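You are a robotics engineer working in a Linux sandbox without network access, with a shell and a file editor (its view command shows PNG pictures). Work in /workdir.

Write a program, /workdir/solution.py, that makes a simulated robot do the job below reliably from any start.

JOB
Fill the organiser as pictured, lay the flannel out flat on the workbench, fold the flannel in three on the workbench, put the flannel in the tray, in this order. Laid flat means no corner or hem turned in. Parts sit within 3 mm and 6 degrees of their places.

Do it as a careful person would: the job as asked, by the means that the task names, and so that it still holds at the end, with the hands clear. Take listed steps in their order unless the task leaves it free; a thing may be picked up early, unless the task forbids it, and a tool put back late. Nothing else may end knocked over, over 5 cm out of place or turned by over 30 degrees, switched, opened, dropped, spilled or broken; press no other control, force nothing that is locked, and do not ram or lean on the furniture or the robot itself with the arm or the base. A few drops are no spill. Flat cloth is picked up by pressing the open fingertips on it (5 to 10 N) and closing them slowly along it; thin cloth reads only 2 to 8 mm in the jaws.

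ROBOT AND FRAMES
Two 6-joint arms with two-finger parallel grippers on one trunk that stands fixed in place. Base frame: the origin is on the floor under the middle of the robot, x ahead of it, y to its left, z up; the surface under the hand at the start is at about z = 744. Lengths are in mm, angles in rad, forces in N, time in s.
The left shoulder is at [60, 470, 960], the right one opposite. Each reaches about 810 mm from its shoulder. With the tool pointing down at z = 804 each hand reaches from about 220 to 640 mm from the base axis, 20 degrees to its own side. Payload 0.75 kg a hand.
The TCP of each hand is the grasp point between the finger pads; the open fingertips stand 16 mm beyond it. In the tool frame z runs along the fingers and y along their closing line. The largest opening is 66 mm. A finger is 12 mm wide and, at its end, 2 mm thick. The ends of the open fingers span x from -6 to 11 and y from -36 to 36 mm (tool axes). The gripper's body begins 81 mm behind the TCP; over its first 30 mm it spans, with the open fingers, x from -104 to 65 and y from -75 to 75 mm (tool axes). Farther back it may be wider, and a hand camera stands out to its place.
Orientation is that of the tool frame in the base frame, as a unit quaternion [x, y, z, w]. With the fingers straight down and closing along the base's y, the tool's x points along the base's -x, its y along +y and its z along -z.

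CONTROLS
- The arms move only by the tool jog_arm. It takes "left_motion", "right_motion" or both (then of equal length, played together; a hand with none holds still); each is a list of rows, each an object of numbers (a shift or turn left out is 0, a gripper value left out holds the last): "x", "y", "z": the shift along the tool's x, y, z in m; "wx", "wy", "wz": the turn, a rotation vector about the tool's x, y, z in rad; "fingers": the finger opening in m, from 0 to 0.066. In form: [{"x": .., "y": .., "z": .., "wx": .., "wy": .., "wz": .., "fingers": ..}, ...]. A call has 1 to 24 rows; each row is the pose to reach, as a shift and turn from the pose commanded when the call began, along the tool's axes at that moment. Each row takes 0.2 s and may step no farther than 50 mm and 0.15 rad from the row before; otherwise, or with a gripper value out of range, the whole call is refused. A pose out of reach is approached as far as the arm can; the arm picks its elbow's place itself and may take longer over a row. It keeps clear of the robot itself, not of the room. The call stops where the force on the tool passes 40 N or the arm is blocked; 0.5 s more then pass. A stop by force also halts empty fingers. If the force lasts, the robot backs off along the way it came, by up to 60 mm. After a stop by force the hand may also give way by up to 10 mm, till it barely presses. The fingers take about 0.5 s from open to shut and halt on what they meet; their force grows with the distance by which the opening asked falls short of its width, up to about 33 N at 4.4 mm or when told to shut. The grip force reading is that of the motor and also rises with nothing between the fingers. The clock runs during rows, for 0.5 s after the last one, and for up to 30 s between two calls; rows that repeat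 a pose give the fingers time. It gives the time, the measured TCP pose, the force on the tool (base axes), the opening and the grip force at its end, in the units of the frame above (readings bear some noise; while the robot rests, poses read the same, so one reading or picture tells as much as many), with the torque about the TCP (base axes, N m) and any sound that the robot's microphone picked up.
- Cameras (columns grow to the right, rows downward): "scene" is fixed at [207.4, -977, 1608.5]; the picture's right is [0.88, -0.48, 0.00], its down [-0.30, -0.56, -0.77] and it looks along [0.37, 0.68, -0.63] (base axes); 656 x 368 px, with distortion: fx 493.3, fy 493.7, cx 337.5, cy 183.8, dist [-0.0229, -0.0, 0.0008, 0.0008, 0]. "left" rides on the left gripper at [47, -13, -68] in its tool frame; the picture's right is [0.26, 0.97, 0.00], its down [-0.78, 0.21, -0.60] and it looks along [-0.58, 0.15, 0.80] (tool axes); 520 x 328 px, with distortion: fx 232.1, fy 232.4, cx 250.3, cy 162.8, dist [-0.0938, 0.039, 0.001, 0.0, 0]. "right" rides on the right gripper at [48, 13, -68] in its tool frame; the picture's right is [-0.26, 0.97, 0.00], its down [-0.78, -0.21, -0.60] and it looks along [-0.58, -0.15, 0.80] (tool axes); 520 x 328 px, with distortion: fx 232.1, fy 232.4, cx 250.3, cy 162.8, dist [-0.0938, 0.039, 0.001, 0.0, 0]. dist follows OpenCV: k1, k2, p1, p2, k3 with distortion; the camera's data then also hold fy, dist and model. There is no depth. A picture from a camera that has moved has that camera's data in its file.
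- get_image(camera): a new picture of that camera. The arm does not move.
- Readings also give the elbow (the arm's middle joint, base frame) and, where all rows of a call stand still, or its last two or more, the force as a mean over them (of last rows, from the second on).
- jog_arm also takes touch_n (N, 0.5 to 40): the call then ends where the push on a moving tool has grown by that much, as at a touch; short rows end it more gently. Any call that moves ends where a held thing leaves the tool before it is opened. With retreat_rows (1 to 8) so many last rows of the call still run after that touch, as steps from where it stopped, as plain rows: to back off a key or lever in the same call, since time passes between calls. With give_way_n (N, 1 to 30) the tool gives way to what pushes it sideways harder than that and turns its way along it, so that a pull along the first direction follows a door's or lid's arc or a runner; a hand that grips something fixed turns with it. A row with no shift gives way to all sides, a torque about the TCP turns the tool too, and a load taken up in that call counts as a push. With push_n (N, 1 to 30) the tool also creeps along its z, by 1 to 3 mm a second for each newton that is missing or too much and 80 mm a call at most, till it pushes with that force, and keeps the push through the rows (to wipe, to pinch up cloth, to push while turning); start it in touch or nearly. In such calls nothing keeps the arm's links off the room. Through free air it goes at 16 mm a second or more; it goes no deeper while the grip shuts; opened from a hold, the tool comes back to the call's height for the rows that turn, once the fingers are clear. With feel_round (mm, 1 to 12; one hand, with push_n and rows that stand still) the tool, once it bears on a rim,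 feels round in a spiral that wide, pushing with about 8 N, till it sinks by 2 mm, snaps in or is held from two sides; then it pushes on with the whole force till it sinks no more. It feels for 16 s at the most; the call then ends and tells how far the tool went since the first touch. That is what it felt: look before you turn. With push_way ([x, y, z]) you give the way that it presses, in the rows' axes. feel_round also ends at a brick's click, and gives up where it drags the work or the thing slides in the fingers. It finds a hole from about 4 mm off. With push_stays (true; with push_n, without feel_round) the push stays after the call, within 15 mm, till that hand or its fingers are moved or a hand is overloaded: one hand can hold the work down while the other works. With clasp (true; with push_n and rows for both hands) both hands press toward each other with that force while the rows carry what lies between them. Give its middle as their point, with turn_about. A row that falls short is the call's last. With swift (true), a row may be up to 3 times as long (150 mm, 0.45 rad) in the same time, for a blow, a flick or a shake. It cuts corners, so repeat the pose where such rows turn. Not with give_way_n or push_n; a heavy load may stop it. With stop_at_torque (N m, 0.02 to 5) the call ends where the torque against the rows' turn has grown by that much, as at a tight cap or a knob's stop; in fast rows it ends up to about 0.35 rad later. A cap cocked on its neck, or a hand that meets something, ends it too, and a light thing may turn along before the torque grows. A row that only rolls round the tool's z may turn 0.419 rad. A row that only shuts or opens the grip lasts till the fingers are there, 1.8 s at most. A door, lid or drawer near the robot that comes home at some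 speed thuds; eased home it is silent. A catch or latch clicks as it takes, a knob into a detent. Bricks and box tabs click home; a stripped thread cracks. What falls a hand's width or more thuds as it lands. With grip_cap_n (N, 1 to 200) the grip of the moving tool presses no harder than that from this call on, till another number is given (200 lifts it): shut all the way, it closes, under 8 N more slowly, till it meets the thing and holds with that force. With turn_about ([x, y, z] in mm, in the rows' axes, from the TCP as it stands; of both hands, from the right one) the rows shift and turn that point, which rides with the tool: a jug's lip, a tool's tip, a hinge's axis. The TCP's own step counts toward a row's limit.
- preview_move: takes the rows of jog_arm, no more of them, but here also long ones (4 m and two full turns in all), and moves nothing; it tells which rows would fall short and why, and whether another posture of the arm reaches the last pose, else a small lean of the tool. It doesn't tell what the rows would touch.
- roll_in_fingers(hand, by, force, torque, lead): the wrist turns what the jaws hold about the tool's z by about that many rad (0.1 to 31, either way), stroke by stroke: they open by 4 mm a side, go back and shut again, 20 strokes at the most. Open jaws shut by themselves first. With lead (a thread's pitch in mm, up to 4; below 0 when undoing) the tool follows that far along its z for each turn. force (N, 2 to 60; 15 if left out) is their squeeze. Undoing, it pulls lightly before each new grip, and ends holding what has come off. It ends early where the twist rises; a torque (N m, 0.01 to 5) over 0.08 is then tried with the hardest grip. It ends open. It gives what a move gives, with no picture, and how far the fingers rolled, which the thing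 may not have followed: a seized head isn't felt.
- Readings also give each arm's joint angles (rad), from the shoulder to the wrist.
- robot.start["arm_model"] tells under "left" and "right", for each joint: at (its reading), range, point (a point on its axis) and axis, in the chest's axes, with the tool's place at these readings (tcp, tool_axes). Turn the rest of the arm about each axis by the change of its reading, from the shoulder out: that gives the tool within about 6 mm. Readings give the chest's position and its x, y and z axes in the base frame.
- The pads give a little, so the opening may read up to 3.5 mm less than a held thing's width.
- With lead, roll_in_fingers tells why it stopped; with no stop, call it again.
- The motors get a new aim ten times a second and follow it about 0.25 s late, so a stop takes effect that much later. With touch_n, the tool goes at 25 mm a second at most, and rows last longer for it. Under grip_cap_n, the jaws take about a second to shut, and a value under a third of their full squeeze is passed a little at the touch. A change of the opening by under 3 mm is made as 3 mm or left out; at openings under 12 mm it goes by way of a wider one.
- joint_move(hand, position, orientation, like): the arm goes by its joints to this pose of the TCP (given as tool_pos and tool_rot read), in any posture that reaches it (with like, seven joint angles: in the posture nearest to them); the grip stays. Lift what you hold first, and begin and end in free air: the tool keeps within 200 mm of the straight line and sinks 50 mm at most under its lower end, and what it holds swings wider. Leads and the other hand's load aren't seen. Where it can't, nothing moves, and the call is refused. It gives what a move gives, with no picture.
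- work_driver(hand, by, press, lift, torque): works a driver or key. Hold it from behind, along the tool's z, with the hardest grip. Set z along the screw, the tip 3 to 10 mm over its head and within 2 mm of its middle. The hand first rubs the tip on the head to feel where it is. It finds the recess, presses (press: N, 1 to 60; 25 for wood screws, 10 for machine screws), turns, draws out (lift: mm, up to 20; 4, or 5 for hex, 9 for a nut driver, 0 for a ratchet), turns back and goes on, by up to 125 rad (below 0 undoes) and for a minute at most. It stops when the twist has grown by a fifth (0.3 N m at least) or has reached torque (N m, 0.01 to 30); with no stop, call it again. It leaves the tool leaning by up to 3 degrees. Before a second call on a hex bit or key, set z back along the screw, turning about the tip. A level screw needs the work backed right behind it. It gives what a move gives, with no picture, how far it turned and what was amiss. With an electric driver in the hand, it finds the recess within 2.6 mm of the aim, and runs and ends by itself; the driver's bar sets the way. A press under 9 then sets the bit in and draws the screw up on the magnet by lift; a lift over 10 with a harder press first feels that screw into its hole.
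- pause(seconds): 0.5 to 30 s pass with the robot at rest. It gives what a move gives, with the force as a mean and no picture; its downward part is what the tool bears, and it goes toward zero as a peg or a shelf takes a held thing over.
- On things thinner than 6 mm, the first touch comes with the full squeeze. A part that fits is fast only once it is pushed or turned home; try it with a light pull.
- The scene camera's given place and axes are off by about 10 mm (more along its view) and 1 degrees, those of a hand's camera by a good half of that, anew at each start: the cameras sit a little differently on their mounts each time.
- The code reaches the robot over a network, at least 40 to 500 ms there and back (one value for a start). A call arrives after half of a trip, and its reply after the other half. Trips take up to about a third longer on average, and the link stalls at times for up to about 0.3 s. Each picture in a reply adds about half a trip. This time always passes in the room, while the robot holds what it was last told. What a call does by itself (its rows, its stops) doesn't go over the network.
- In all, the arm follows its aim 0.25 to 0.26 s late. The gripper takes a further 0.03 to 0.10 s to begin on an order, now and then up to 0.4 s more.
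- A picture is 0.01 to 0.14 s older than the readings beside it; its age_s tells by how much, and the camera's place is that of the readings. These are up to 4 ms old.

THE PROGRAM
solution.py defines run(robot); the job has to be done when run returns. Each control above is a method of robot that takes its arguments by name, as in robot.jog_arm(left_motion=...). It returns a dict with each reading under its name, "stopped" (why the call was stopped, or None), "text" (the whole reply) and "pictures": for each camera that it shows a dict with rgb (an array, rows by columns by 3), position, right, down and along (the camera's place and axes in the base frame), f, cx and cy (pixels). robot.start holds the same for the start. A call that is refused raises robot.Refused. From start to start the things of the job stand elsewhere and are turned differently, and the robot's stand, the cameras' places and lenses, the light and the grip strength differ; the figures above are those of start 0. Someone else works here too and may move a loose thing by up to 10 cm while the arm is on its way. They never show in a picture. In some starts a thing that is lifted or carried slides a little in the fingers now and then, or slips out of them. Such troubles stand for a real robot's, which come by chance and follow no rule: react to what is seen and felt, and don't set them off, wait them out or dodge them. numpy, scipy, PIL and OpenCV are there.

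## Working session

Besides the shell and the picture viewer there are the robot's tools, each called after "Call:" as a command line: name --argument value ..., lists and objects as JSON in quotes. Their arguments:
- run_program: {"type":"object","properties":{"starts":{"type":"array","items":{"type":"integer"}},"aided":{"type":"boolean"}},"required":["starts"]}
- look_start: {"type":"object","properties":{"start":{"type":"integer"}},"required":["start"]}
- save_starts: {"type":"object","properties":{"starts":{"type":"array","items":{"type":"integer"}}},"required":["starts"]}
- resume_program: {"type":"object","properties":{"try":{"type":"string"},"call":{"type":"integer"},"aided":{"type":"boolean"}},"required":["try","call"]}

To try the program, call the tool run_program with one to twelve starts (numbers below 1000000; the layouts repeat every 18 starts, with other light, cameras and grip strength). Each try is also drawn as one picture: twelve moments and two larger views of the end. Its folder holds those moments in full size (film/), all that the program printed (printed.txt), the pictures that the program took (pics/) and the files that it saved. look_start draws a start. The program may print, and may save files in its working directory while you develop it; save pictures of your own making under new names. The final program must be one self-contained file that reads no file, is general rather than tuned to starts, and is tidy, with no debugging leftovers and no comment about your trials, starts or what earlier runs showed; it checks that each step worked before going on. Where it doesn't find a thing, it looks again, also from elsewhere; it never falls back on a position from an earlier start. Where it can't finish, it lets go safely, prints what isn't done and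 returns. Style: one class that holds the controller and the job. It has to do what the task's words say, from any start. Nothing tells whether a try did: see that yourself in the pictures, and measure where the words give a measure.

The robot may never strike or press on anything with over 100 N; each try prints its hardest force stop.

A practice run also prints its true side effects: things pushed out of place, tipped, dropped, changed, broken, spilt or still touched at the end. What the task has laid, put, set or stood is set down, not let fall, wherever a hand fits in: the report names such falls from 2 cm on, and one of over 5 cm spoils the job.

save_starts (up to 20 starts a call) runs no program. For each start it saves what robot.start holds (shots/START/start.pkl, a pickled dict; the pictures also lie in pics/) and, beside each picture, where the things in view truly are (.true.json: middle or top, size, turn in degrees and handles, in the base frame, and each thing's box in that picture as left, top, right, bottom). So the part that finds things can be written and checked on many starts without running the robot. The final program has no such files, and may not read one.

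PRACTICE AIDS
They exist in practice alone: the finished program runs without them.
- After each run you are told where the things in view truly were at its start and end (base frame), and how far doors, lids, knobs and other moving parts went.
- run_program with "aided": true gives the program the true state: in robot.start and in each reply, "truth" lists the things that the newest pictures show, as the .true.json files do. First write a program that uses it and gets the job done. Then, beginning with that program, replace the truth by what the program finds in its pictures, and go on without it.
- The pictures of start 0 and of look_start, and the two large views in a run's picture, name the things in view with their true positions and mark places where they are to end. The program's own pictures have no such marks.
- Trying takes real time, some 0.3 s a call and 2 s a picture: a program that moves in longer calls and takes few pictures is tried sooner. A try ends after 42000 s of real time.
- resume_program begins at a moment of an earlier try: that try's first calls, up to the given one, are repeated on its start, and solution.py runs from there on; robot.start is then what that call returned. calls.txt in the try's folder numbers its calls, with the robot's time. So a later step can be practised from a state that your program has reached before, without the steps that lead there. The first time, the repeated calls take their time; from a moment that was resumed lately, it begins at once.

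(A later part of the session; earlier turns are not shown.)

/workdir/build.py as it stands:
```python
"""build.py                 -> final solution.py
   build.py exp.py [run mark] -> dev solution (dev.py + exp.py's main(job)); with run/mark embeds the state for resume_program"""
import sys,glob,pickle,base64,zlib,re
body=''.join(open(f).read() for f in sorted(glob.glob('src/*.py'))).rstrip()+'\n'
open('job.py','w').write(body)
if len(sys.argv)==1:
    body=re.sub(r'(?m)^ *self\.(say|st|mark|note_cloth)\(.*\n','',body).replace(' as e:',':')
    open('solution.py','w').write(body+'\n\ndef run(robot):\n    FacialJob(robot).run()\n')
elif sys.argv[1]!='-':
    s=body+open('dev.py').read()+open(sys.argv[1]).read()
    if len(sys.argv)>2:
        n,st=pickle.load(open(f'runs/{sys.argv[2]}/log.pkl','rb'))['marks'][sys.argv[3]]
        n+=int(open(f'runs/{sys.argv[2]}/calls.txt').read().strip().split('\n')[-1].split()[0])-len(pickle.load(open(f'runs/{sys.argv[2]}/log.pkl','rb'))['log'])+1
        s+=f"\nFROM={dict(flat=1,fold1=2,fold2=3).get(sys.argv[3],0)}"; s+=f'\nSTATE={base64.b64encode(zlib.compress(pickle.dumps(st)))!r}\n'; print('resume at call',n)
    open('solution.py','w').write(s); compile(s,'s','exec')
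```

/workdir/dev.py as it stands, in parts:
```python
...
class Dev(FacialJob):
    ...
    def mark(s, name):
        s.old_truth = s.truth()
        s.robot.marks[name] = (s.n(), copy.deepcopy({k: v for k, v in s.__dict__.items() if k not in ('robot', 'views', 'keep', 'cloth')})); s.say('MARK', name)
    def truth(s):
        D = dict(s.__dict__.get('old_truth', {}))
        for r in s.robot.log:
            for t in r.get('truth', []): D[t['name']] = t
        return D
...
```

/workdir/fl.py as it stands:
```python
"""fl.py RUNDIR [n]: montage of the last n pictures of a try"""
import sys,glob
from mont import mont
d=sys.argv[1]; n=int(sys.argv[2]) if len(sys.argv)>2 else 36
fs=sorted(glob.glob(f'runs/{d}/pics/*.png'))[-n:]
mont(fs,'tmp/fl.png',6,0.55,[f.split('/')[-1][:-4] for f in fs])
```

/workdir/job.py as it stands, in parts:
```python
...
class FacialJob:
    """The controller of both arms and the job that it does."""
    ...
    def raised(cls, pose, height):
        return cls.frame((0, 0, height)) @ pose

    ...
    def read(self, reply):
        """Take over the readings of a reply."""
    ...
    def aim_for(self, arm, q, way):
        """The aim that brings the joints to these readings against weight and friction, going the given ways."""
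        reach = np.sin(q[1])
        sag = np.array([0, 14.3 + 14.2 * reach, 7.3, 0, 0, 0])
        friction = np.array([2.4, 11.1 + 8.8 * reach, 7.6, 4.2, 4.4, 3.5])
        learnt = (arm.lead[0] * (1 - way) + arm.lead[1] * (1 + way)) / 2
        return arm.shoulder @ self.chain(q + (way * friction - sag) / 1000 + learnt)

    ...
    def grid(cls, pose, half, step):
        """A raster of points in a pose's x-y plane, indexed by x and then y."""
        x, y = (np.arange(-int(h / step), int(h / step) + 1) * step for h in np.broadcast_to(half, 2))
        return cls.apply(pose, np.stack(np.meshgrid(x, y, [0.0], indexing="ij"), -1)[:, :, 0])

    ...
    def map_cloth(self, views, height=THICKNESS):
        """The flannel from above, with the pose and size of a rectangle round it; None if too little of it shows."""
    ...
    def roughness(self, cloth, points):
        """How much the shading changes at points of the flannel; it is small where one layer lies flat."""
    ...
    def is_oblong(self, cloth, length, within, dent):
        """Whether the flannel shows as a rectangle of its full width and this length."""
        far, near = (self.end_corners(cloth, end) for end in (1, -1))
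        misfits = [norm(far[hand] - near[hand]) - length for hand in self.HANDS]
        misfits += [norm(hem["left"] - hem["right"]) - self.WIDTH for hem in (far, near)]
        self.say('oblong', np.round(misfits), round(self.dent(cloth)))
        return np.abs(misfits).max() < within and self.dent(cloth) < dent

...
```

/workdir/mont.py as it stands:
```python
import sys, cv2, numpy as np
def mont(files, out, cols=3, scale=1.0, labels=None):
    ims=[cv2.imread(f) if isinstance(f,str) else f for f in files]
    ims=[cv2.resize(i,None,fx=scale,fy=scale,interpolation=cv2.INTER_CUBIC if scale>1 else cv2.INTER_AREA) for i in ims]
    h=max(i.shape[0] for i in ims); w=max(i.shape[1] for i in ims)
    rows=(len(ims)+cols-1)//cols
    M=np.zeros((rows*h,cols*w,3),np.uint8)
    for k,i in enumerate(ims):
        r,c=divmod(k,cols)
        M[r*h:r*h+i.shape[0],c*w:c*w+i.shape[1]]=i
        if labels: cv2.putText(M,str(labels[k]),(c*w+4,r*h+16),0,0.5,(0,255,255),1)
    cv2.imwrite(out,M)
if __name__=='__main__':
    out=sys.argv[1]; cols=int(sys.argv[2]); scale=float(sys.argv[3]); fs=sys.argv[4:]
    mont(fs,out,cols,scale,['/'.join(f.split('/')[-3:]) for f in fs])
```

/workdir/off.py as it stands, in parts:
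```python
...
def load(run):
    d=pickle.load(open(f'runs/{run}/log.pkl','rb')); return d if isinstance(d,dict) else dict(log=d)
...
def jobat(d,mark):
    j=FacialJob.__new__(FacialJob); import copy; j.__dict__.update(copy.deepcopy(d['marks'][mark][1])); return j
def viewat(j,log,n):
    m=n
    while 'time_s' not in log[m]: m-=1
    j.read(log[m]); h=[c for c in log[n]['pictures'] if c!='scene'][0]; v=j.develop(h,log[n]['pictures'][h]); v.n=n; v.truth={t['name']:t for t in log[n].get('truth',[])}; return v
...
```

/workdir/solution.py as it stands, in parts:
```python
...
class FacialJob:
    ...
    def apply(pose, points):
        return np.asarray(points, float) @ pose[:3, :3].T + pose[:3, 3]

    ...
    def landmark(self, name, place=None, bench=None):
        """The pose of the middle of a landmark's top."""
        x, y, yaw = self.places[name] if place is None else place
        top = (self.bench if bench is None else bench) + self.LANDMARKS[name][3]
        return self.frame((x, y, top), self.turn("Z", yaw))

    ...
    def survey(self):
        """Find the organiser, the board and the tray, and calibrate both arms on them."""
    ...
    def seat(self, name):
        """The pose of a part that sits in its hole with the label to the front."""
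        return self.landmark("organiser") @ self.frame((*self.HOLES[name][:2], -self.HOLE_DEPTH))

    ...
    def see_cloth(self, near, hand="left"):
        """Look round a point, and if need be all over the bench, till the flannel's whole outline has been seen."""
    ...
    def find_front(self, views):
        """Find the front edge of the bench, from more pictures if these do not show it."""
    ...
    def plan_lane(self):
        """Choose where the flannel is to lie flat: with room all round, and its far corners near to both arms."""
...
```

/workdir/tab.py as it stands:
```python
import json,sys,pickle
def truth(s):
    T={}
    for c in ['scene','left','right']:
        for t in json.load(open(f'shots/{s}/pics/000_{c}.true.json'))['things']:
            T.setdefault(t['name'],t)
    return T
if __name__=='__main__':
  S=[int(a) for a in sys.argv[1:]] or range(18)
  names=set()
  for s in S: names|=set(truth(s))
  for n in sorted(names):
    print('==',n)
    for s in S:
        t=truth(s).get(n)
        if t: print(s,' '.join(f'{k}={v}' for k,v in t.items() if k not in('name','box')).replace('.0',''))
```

View /workdir/tmp/fl.png

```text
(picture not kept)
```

```bash
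cd /workdir; cat dev.py; cat e16.py; cat o3.py
```

```text
import pickle, copy, time, traceback, base64, zlib
import re
np.set_printoptions(precision=1, suppress=True, linewidth=200)
class Rec:
    """Logs every call with a snapshot of the controller."""
    def __init__(s, robot):
        s.r = robot; s.start = robot.start; s.Refused = robot.Refused; s.log = [dict(robot.start)]; s.job = None; s.marks = {}
    def __getattr__(s, name):
        def call(**kw):
            r = getattr(s.r, name)(**kw); d = dict(r); d['call'] = (name, kw); d['cpu'] = time.process_time(); s.log.append(d)
            if r.get('stopped'): print(f'   [call {len(s.log)-1}] STOPPED', r['stopped'])
            if name == 'jog_arm' and 'out of reach' in r['text']: print(f'   [call {len(s.log)-1}] REACH', re.search(r'\(row[^;]*;[^)]*', r['text'])[0])
            return r
        return call
class Dev(FacialJob):
    def n(s): return len(s.robot.log) - 1
    def say(s, *a): print(f'[{s.n()}]', *a)
    def mark(s, name):
        s.old_truth = s.truth()
        s.robot.marks[name] = (s.n(), copy.deepcopy({k: v for k, v in s.__dict__.items() if k not in ('robot', 'views', 'keep', 'cloth')})); s.say('MARK', name)
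    def truth(s):
        D = dict(s.__dict__.get('old_truth', {}))
        for r in s.robot.log:
            for t in r.get('truth', []): D[t['name']] = t
        return D
    def true_spin(s, name):
        T = s.truth(); return T and s.wrap(T['facial organiser']['yaw'] - T[TN[name]]['yaw'])
    def st(s, t=''):
        if VERBOSE: st(s, t)
        else: t != 'led' and s.say(t, *[a.opening for a in s.arms.values() if a.opening < 60])
    def note_cloth(s):
        c = s.cloth; p, size = c.pose, c.size; f = s.truth().get('flannel'); s.keep.append((s.n(), c.outline, [v.n for v in c.views]))
        s.say('cloth', len(c.views), round(c.share, 2), s.place_of(p), size.round(), *([(s.apply(inv(p) @ tomine(s), f['own_corners'])).round().astype(int).tolist(), f['lies_open'], round(f['top_z'] - s.bench)] if f and 'facial organiser' in s.truth() else []))
    def look(s, hand):
        v = FacialJob.look(s, hand); v.n = s.n(); return v
VERBOSE = False
STATE = None
def run(robot):
    import io, contextlib
    rec = Rec(robot)
    if STATE:
        job = Dev.__new__(Dev); job.robot = rec; job.__dict__.update(pickle.loads(zlib.decompress(base64.b64decode(STATE)))); job.views = []
    else:
        job = Dev(rec)
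    job.keep = []
    with open('out.txt', 'w') as f, contextlib.redirect_stdout(f):
        try: main(job)
        except Exception: print(traceback.format_exc())
    pickle.dump(dict(log=rec.log, marks=rec.marks, keep=job.keep), open('log.pkl', 'wb'))
def st(j, t='', pic=('scene',)):
    for c in pic: j.robot.get_image(camera=c)
    f = j.truth().get('flannel', {})
    j.say(t, *[f"{h[0]} {j.apply(j.tool(h), j.TIP) - [0, 0, j.bench]} o{a.opening}" for h, a in j.arms.items() if abs(j.tool(h)[1,3])<440 or j.tool(h)[2,3]<1000], str(f.get('own_corners')).replace('.0', ''), f.get('lies_open'), f.get('top_z'))
def tp(j, h, x, y, z, yaw, pitch=None):
    p = np.array([x, y, j.bench + z]); return j.tip_pose(p, yaw, j.least_pitch(h, p, yaw) if pitch is None else pitch)
def corners(j, off=(3, 4)): return np.array(j.truth()['flannel']['own_corners'])[:, :2] + off
def near(j, h, p, yaw, z=3):
    for d in sorted(range(-60, 61, 3), key=abs):
        y = j.wrap(yaw + d + 45 * j.SIDE[h], 180) - 45 * j.SIDE[h]; t = j.least_pitch(h, np.r_[p, j.bench + z], y)
        if t is not None and t > -40: j.say('grasp', h, p, 'yaw', round(y), 'off', d, 'pitch', t); return tp(j, h, *p, z, y, t)
def leaned(j, h, p, R, least=0):
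    p = np.array(p, float) + [0, 0, j.bench]; o = j.unit(np.r_[(p - j.arms[h].shoulder[:3, 3])[:2], 0])
    for a in range(least, 90, 2):
        M = j.frame(p, Rotation.from_rotvec(np.cross(o, [0, 0, 1]) * np.radians(a)).as_matrix() @ R) @ j.frame(-j.TIP)
        if j.joints(h, M)[2] > .7: break
    if not j.reaches(h, M): j.say('limit', h, p, a, j.joints(h, M))
    return M
TN = {'cleanser': 'cleanser bottle', 'toner': 'rose toner flask', 'serum': 'serum dropper bottle', 'clay pot': 'clay mask pot', 'cup': 'mask mixing cup', 'eye balm': 'eye balm pot'}
def tomine(j):
    o = j.truth()['facial organiser']; return j.landmark('organiser') @ inv(j.frame((*o['centre'][:2], o['foot_top_z'][1]), j.turn('Z', o['yaw'] + 90)))

def main(j):
    if STATE:
        j.held=None
        j.see_cloth(j.lane[:3,3])
        if FROM<2: return j.put_away_flannel()
        if FROM<3: j.say('fold2',j.fold(1))
        j.say('stowed',j.stow())
    else: j.run()
    j.robot.get_image(camera='scene'); j.move('left', j.vantage('left', j.landmark('organiser')[:3,3], 260, 0, 20)); j.robot.get_image(camera='left')
    T=j.truth()
    if T:
        o=T['facial organiser']; F=j.frame((*o['centre'][:2],o['foot_top_z'][1]),j.turn('Z',o['yaw']+90))
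        j.say('FINAL',*[f"{norm(j.apply(inv(F),T[TN[n]]['centre'])[:2]-j.HOLES[n][:2]):.0f}/{j.true_spin(n)*(n!='cup'):.0f}/{T[TN[n]]['tilt']}/{T[TN[n]]['foot_top_z'][0]-F[2,3]+16:.0f}".replace('-0','0') for n in j.HOLES])
        t=T['tray']; j.say('INTRAY',j.apply(inv(j.frame((*t['centre'][:2],0),j.turn('Z',t['yaw']+90))),T['flannel']['own_corners'])[:,:2].round().astype(int).tolist())
"""o3.py RUN: very short digest of the whole job"""
import sys,glob,re
for d in sorted(glob.glob(f'runs/{sys.argv[1]}*'),key=lambda d:int(d.split('start')[1])):
    o='== '+d[9:]+f' L{int(d.split("start")[1])%18}:'; L=open(d+'/out.txt').read().split('\n')
    for l in L:
        w=re.sub(r'[\[\],]',' ',l).split()
        if len(w)<2: continue
        k=w[1]
        if k=='inspected': o+=f' {w[2][:3]}'+(f'(t{w[-1]})' if w[-1]!='0' else '')
        elif k=='last': o+=f' L{w[3]}'*(float(w[3])<.45)
        elif k=='plan': o+=f' p{w[3]}/{min(float(w[4]),float(w[5]))}'*(min(float(w[4]),float(w[5]))<3)
        elif k=='held': o+=(f' H({w[3]} z{w[6]} r{w[8]})')*(float(w[3])<.5 or abs(float(w[8]))>5 or abs(float(w[6]))>5)
        elif k=='hole': o+=f' hole{w[2]}/{w[3]}'*(float(w[3])<.7)
        elif k=='at': o+='.'
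        elif k=='seat': o+=f' S{w[-6]}'*(float(w[-6])<.55)
        elif k=='label': o+=f' lab{w[2]}({w[3]})/{w[-1]}'.replace('.0','')*(abs(float(w[2]))>3.2 or float(w[3])>8)
        elif k=='turn': o+=' TURN'
        elif k=='stand': o+=f' REPOS@{w[0]}'
        elif k=='cloth': o+=f' [{w[0]}: {w[7]}x{w[8]}'.replace('.','')+(f' {w[-2][-3:]} h{w[-1]}' if len(w)>12 else f' s{w[3]}')+']'
        elif k=='drift': o+=f' D{w[2]},{w[3]}/{w[5]}'*(float(w[5])<.9 or max(abs(float(w[2])),abs(float(w[3])))>9)
        elif k in('pinched','scooped'): o+=' P'+'/'.join(w[2:])
        elif k=='led': o+=' LOST'*(min(map(float,w[2:] or [0]))<1.5)
        elif k=='slide': o+=' sl'+w[2][0]
        elif k=='lane': o+='\n  lane '+','.join(str(round(float(x))) for x in w[2:5])
        elif k=='oblong': ob=' '.join(w[2:]).replace('.','')
        elif k=='MARK': o+=f' {w[2]}({ob})' if w[2][0]=='f' and w[2]!='filled' else ''
        elif k=='in': o+=f' tray({ob}){w[3]},{w[4]}' if w[2]=='tray' else ''
        elif k=='hems': o+=f' hems{w[2:]}'*(min([abs(float(x)) for x in w[2:]],default=9)>4.5)
        elif k=='short': o+=f' short{w[2]}'*(w[2]!='0')
        elif k=='shares': o+=f' min{min(map(int,w[2:]))}'
        elif k=='smoothed': o+='~'
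        elif k in('carry','pressed','margin','lag','stow') or k.startswith('{'): pass
        elif k=='FINAL': o+=' | '+' '.join(w[2:]).replace('/0/0','')
        elif k=='INTRAY': o+=' x'+','.join(w[2::2])
        elif 'File' in l or '~~' in l or l.startswith('    '): o+=(' <'+w[-1])*('File' in l)
        elif 'REACH' in l: o+=' R'+('body' if 'body' in l else 'str' if 'stretched' in l else 'j'+l.split('joint ')[-1][0])
        elif 'left the tool' in l: o+=' left'
        else: o+=' | '+re.sub(' +',' ',l.strip())[:90]
    print(o)
```

```bash
cd /workdir && cp solution.py tmp/solution_054.py && cp -r src tmp/src_054
cat off.py; cat src/85_tray.py; cat > e17.py <<'E'

def main(j):
    views = j.survey()
    j.find_front(views + j.see_cloth(j.apply(j.landmark("board"), (40, -290, 0))).views)
    j.plan_lane()
    j.seated = list(j.HOLES); j.parts = {n: j.seat(n) for n in j.HOLES}
    j.mark('s')
E
python3 build.py e17.py
```

```text
import pickle,sys,time,numpy as np,cv2
from types import SimpleNamespace as NS
from numpy.linalg import inv,norm
from job import FacialJob
from tab import truth
from mont import mont
np.set_printoptions(precision=1,suppress=True,linewidth=200)
def load(run):
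    d=pickle.load(open(f'runs/{run}/log.pkl','rb')); return d if isinstance(d,dict) else dict(log=d)
def newjob(log): return FacialJob(NS(start=log[0]))
def replay(j,log):
    for n,r in enumerate(log):
        if 'time_s' in r: j.read(r)
        for h in j.HANDS:
            if h in r.get('pictures',{}):
                v=j.develop(h,r['pictures'][h]); v.n=n; v.truth={t['name']:t for t in r.get('truth',[])}; yield v
def show(v,pts=(),s=2,cols=((0,255,0),(0,0,255),(255,0,0),(0,255,255),(255,0,255),(255,255,0)),shade=False):
    im=v.rgb[...,::-1].clip(0,255)
    if shade: im=im+(1-v.clear[...,None])*[0,0,60]
    im=cv2.resize(im.clip(0,255).astype(np.uint8),None,fx=s,fy=s,interpolation=cv2.INTER_CUBIC)
    for k,P in enumerate(pts):
        for u,w in np.reshape(P,(-1,2)):
            x,y=int(round((u+.5)*s-.5)),int(round((w+.5)*s-.5))
            if 0<=x<im.shape[1] and 0<=y<im.shape[0]: im[y:y+1+(s>3),x:x+1+(s>3)]=cols[k%len(cols)]
    return im
def runs(): return ['005_start0','005_start7','005_start15']+[f'006_start{s}' for s in (1,2,3,5,6,8,9)]
def jobat(d,mark):
    j=FacialJob.__new__(FacialJob); import copy; j.__dict__.update(copy.deepcopy(d['marks'][mark][1])); return j
def viewat(j,log,n):
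    m=n
    while 'time_s' not in log[m]: m-=1
    j.read(log[m]); h=[c for c in log[n]['pictures'] if c!='scene'][0]; v=j.develop(h,log[n]['pictures'][h]); v.n=n; v.truth={t['name']:t for t in log[n].get('truth',[])}; return v
TN = {'cleanser': 'cleanser bottle', 'toner': 'rose toner flask', 'serum': 'serum dropper bottle', 'clay pot': 'clay mask pot', 'cup': 'mask mixing cup', 'eye balm': 'eye balm pot'}
def crop(j,v,name,pose,half=45,s=3,reach=2):
    pts=[j.hull(v,name,pose,c,j.sunk(name))[1] for c in j.SHAPES[name]]; rows,_=j.trace(v,name,pose,reach)
    im=show(v,[j.project(v,j.apply(pose,rows[:,:3])),rows[:,3:5]],s); c=j.project(v,j.apply(pose,[0,0,j.size(name)[0]/2]))
    return cv2.getRectSubPix(im,(2*half*s,2*half*s),tuple(np.round(c*s)+.5))

    # ------------------------------------------------------------------ the flannel into the tray

    # How far from its end the inner fingertip pins the folded flannel.
    SCOOP = 46.0

    def scooping(self, end, flip, opening):
        """The tool pose that has one fingertip on the folded flannel and the other on the bench beyond its end."""
        roll = np.degrees(np.arcsin(3 * self.THICKNESS / max(opening, 28)))
        pinned = self.dangling(end, flip, -self.SCOOP, 3 * self.THICKNESS, roll)
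        return pinned @ self.frame((0, -flip * max(opening, 8) / 2, 0))

    def dangling(self, frame, flip, ahead, height, roll=0.0):
        """The tool pose that holds an end of the folded flannel square across a frame's x axis."""
        return frame @ self.frame((ahead, 0, height), self.downward(90 * flip, 0, roll * flip)) @ self.frame(-self.TIP)

    def dangle_along(self, hand, frame, flip, stops):
        """Such poses for a list of stops, each rolled as the reach needs; None if one is out of reach."""
        poses, extras = [], sorted(range(-48, 49, 4), key=abs)
        for ahead, height, roll in stops:
            options = (self.dangling(frame, flip, ahead, height, roll + extra) for extra in extras)
            usable = (pose for pose in options if self.reaches(hand, pose) and self.at_ease(hand, pose))
            poses.append(next(usable, None))
        return None if any(pose is None for pose in poses) else poses

    def into_tray(self, hand, flip, heading):
        """Poses that trail the hanging flannel out along the tray, the way that is nearest to a heading; or None."""
        x, y, yaw = self.places["tray"]
        frame = self.on_bench(x, y, heading + self.wrap(yaw - heading, 180))
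        return self.dangle_along(hand, frame, flip, [(-175, 255, 0), (-30, 168, 0), (99, 16, 15)])

    def plan_stowing(self, shift):
        """The hand, end and way into the tray that need the least turn and lean, were the flannel shifted; or None."""
        far, near = (self.end_corners(self.cloth, way) for way in (1, -1))
        gape, ignore = (self.SCOOP + 7, ["bench", "tray"]) if self.at_tray(self.cloth) else (self.SCOOP + 12, ["bench"])
        plans = []
        for hand, (corner, side), flip, heading in itertools.product(self.HANDS, self.SIDE.items(), (1, -1), (0, 180)):
            x, y, _ = (far[corner] + near[corner]) / 2 + shift
            end = self.on_bench(x, y, self.bearing(side * self.cloth.pose[:, 1]))
            grip = self.scooping(end, flip, gape)
            if self.reaches(hand, grip) and self.clearance(grip, gape, ignore) > 0:
                lift = self.dangle_along(hand, end, flip, [(-36, 60, 15), (-40, 160, 0), (-50, 255, 0)])
                lay = self.into_tray(hand, flip, heading)
                if lift and lay:
                    turn = self.joints(hand, lay[0])[5] - self.joints(hand, lift[-1])[5]
                    bunched = max(self.FOLDED - 10 - norm(far[corner] - near[corner]), 0)
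                    plans.append((abs(turn) / 10 + sum(pose[2, 2] for pose in lift + lay) + bunched / 10,
                                  hand, end, flip, gape, heading, lift))
        return min(plans, key=lambda plan: plan[0])[1:] if plans else None

    def at_tray(self, cloth):
        return norm((self.landmark("tray") - cloth.pose)[:2, 3]) < 100

    def in_tray(self, cloth):
        """Whether the flannel's outline lies within the tray's rim."""
        excess = np.abs(self.apply(inv(self.landmark("tray")), cloth.outline))[:, :2] - self.LANDMARKS["tray"][:2]
        self.say('in tray', excess.max(0))
        return excess.max() < 0

    def carry_over(self, hand, end, flip, gape, heading, lift):
        """Push up an end of the folded flannel against the fingertip that pins it, lift it and lay it in the tray."""
        self.say('stow', hand, self.place_of(end), flip, heading)
        lay = self.into_tray(hand, flip, heading)
        if (self.pinch(lambda opening: {hand: self.scooping(end, flip, opening)}, gape, 8, 5.5)
                and self.lead_cloth([{hand: pose} for pose in lift + lay[:1]])):
            view = self.look(hand)
            if self.tray_is_gone([view]):
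                self.relocate([view], "tray")
            self.lead_cloth([{hand: pose} for pose in self.into_tray(hand, flip, heading) or lay], turning_back=0)
        self.release(hand, opening=self.LOOSE)

    def bring_to_tray(self):
        """Carry the folded flannel to the tray, or first slide it to where a hand can take one of its ends."""
        plan, pose = self.plan_stowing(np.zeros(3)), self.cloth.pose
        if plan:
            self.carry_over(*plan)
        else:
            self.pull_to(pose, self.FOLDED, self.least_shift(self.cloth.outline, self.plan_stowing) @ pose)

    def stow(self):
        """Put the folded flannel in the tray, again if it lands untidily. Tells whether it lies there, still folded."""
        for _ in range(6):
            self.find_again("right", "tray")
            self.bring_to_tray()
            cloth = self.see_cloth((self.landmark("tray") + self.cloth.pose)[:3, 3] / 2, "right")
            self.relocate(cloth.views, "tray")
            if self.at_tray(cloth):
                cloth = self.cloth = self.map_cloth(cloth.views, self.LANDMARKS["tray"][3])
            neat = self.is_oblong(cloth, self.FOLDED, 27, 24)
            if neat and self.in_tray(cloth) or not (neat or self.at_tray(cloth)):
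                return neat
        return False
```

Call:
run_program --starts '[199]' --aided true

```text
start 199: the program ran to its end; ended at 77 s after 36 calls; force stops 0; side effects: none; picture: runs/055_start199/film.png
truly, at the start (base frame, mm): cleanser bottle middle [361.0, 408.0, 786.0], turned -180.0 degrees; rose toner flask middle [303.0, 448.0, 784.0], turned -5.0 degrees; serum dropper bottle middle [351.0, 550.0, 747.0], turned -175.0 degrees; clay mask pot middle [282.0, 377.0, 765.0], turned -84.0 degrees; mask mixing cup middle [265.0, 289.0, 763.0], turned -88.0 degrees; eye balm pot middle [244.0, 469.0, 763.0], turned 108.0 degrees; flannel middle [467.0, 99.0, 751.0], its own corners [[495.0, 8.0, 737.0], [482.0, 79.0, 737.0], [492.0, 285.0, 745.0], [614.0, 74.0, 738.0]], 41% lying open; workbench top [622.0, 66.0, 734.0], turned -84.0 degrees; facial kit board middle [397.0, 389.0, 738.0], turned -84.0 degrees; facial organiser middle [491.0, 399.0, 755.0], turned -84.0 degrees; tray middle [507.0, -285.0, 744.0], turned -109.0 degrees; facial leaflet middle [730.0, 348.0, 866.0], turned -97.0 degrees
truly, at the end (base frame, mm): cleanser bottle middle [361.0, 408.0, 786.0], turned -180.0 degrees; rose toner flask middle [303.0, 448.0, 784.0], turned -5.0 degrees; serum dropper bottle middle [351.0, 550.0, 747.0], turned -175.0 degrees; clay mask pot middle [282.0, 377.0, 765.0], turned -84.0 degrees; mask mixing cup middle [265.0, 289.0, 763.0], turned -88.0 degrees; eye balm pot middle [244.0, 469.0, 763.0], turned 108.0 degrees; flannel middle [467.0, 99.0, 751.0], its own corners [[495.0, 8.0, 737.0], [482.0, 79.0, 737.0], [492.0, 285.0, 745.0], [614.0, 74.0, 738.0]], 41% lying open; workbench top [622.0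, 66.0, 734.0], turned -84.0 degrees; cloth tray top [507.0, -285.0, 738.0], turned -109.0 degrees; facial kit board middle [397.0, 389.0, 738.0], turned -84.0 degrees; facial organiser middle [491.0, 399.0, 755.0], turned -84.0 degrees; tray middle [507.0, -285.0, 744.0], turned -109.0 degrees
```

```bash
cd /workdir && cat > e18.py <<'E'

def main(j):
    j.read(j.robot.start)
    for a in j.arms.values(): a.aim = j.aim_for(a, a.q, 0); a.aim_unsure = True
    j.see_cloth(j.landmark('tray')[:3,3], 'right'); j.mark('x')
E
python3 build.py e18.py 055_start199 s; cat dm.py; du -sh runs; df -h . | tail -1
```

```text
resume at call 36
"""dm.py run:n...: map with corners"""
from off import *
import glob,re
ims=[];lab=[]
for a in sys.argv[1:]:
    r,n=a.split(':'); run=sorted(glob.glob('runs/'+r+'*'))[-1][5:]; d=load(run); L=d['log']; j=jobat(d,list(d['marks'])[-1])
    k=[k for k in d['keep'] if k[0]==int(n)][0]; V=[viewat(j,L,m) for m in k[2]]; c=j.map_cloth(V)
    im=np.full((450,300,3),255,np.uint8); P=lambda p:np.round(j.apply(inv(c.pose),p)[...,1::-1]*-1+[150,225]).astype(np.int32)
    cv2.fillPoly(im,[P(c.outline)],(200,120,160)); far,near=(j.end_corners(c,e) for e in(1,-1))
    cv2.polylines(im,[P(np.array([far['left'],far['right'],near['right'],near['left']]))],True,(0,0,255)); ims.append(im); lab.append(f'{a} {j.dent(c):.0f}')
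mont(ims,'tmp/a.png',5,1,lab)
7.2G	runs
/dev/vda        252G  9.0G   73G  12% /
```

Call:
resume_program --try "054_start199" --call 433 --aided true

```text
start 199: the program ran to its end; ended at 863 s after 12 calls; force stops 0; side effects: none; picture: runs/056_start199/film.png
truly, at the start (base frame, mm): cleanser bottle middle [361.0, 408.0, 786.0], turned -180.0 degrees; rose toner flask middle [303.0, 448.0, 784.0], turned -5.0 degrees; serum dropper bottle middle [351.0, 550.0, 747.0], turned -175.0 degrees; clay mask pot middle [282.0, 377.0, 765.0], turned -84.0 degrees; mask mixing cup middle [265.0, 289.0, 763.0], turned -88.0 degrees; eye balm pot middle [244.0, 469.0, 763.0], turned 108.0 degrees; flannel middle [467.0, 99.0, 751.0], its own corners [[495.0, 8.0, 737.0], [482.0, 79.0, 737.0], [492.0, 285.0, 745.0], [614.0, 74.0, 738.0]], 41% lying open; workbench top [622.0, 66.0, 734.0], turned -84.0 degrees; facial kit board middle [397.0, 389.0, 738.0], turned -84.0 degrees; facial organiser middle [491.0, 399.0, 755.0], turned -84.0 degrees; tray middle [507.0, -285.0, 744.0], turned -109.0 degrees; facial leaflet middle [730.0, 348.0, 866.0], turned -97.0 degrees
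truly, at the end (base frame, mm): cleanser bottle middle [515.0, 468.0, 796.0], turned -82.0 degrees; rose toner flask middle [521.0, 402.0, 794.0], turned -82.0 degrees; serum dropper bottle middle [529.0, 336.0, 791.0], turned -83.0 degrees; clay mask pot middle [454.0, 461.0, 775.0], turned -82.0 degrees; mask mixing cup middle [462.0, 395.0, 773.0], turned 160.0 degrees; eye balm pot middle [469.0, 330.0, 773.0], turned -82.0 degrees; flannel middle [503.0, -294.0, 749.0], its own corners [[625.0, -266.0, 751.0], [394.0, -244.0, 747.0], [380.0, -285.0, 758.0], [617.0, -302.0, 773.0]], 32% lying open; workbench top [622.0, 66.0, 734.0], turned -84.0 degrees; cloth tray top [507.0, -285.0, 738.0], turned -109.0 degrees; facial kit board middle [397.0, 389.0, 738.0], turned -84.0 degrees; facial organiser middle [491.0, 399.0, 755.0], turned -84.0 degrees; tray middle [507.0, -285.0, 744.0], turned -109.0 degrees
```

```bash
cd /workdir && cat > t40.py <<'E'
from off import *
import glob
out=[]
for run in sorted(sum([glob.glob(f'runs/{r}*') for r in ('043','045','046','047','049','052','053','056')],[])):
    run=run[5:]; d=load(run); L=d['log']
    if not d['marks']: continue
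    j=jobat(d,list(d['marks'])[-1]); j.say=lambda *a:None
    for k in d['keep']:
        V=[viewat(j,L,m) for m in k[2]]; right=V[0].hand=='right'
        c=j.map_cloth(V,18.5 if right else 3)
        if c is None: continue
        kind='tray' if right else next((n for n,l in (('flat',393),('f1',268),('f2',136)) if j.is_oblong(c,l,22,16)),None)
        if kind is None: continue
        f=[v.truth['flannel'] for v in V if 'flannel' in v.truth][-1]
        for v in V: v.hues={}; v.truth=None; v.rgb=v.rgb.astype(np.float16)
        out.append((run,k[0],kind,V,j.bench,f))
pickle.dump(out,open('tmp/cl.pkl','wb')); print(len(out))
E
time python3 t40.py; cat > t41.py <<'E'
from off import *
D=pickle.load(open('tmp/cl.pkl','rb')); j=FacialJob.__new__(FacialJob); j.say=lambda *a:None
kind=sys.argv[1]; H=float(sys.argv[2]); ims=[];lab=[]
for run,n,k,V,b,f in D:
    if k!=kind: continue
    j.bench=b; c=j.map_cloth(V,H); r=j.roughness(c,c.points)
    half=int({'tray':80,'f2':80,'f1':145,'flat':205}[kind]/2)
    im=np.zeros((2*half,140),np.float32); G=j.grid(j.raised(c.pose,H),(2*half,138),2)
    im=j.roughness(c,G.reshape(-1,3)).reshape(G.shape[:2])
    ims.append(cv2.applyColorMap((im*8).clip(0,255).astype(np.uint8),cv2.COLORMAP_INFERNO)); inner=r[c.depths>24]
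    lab.append(f'{run[9:]} {100*(inner>8).mean():.0f} {100*(inner>12).mean():.0f}')
mont(ims,'tmp/fl.png',7,1.6,lab)
E
python3 t41.py tray 18.5
```

```text
bash: 11364 Killed                     python3 t40.py

real	1m25.717s
user	0m51.149s
sys	0m19.027s
Traceback (most recent call last):
  File "/workdir/t41.py", line 2, in <module>
    D=pickle.load(open('tmp/cl.pkl','rb')); j=FacialJob.__new__(FacialJob); j.say=lambda *a:None
EOFError: Ran out of input
```

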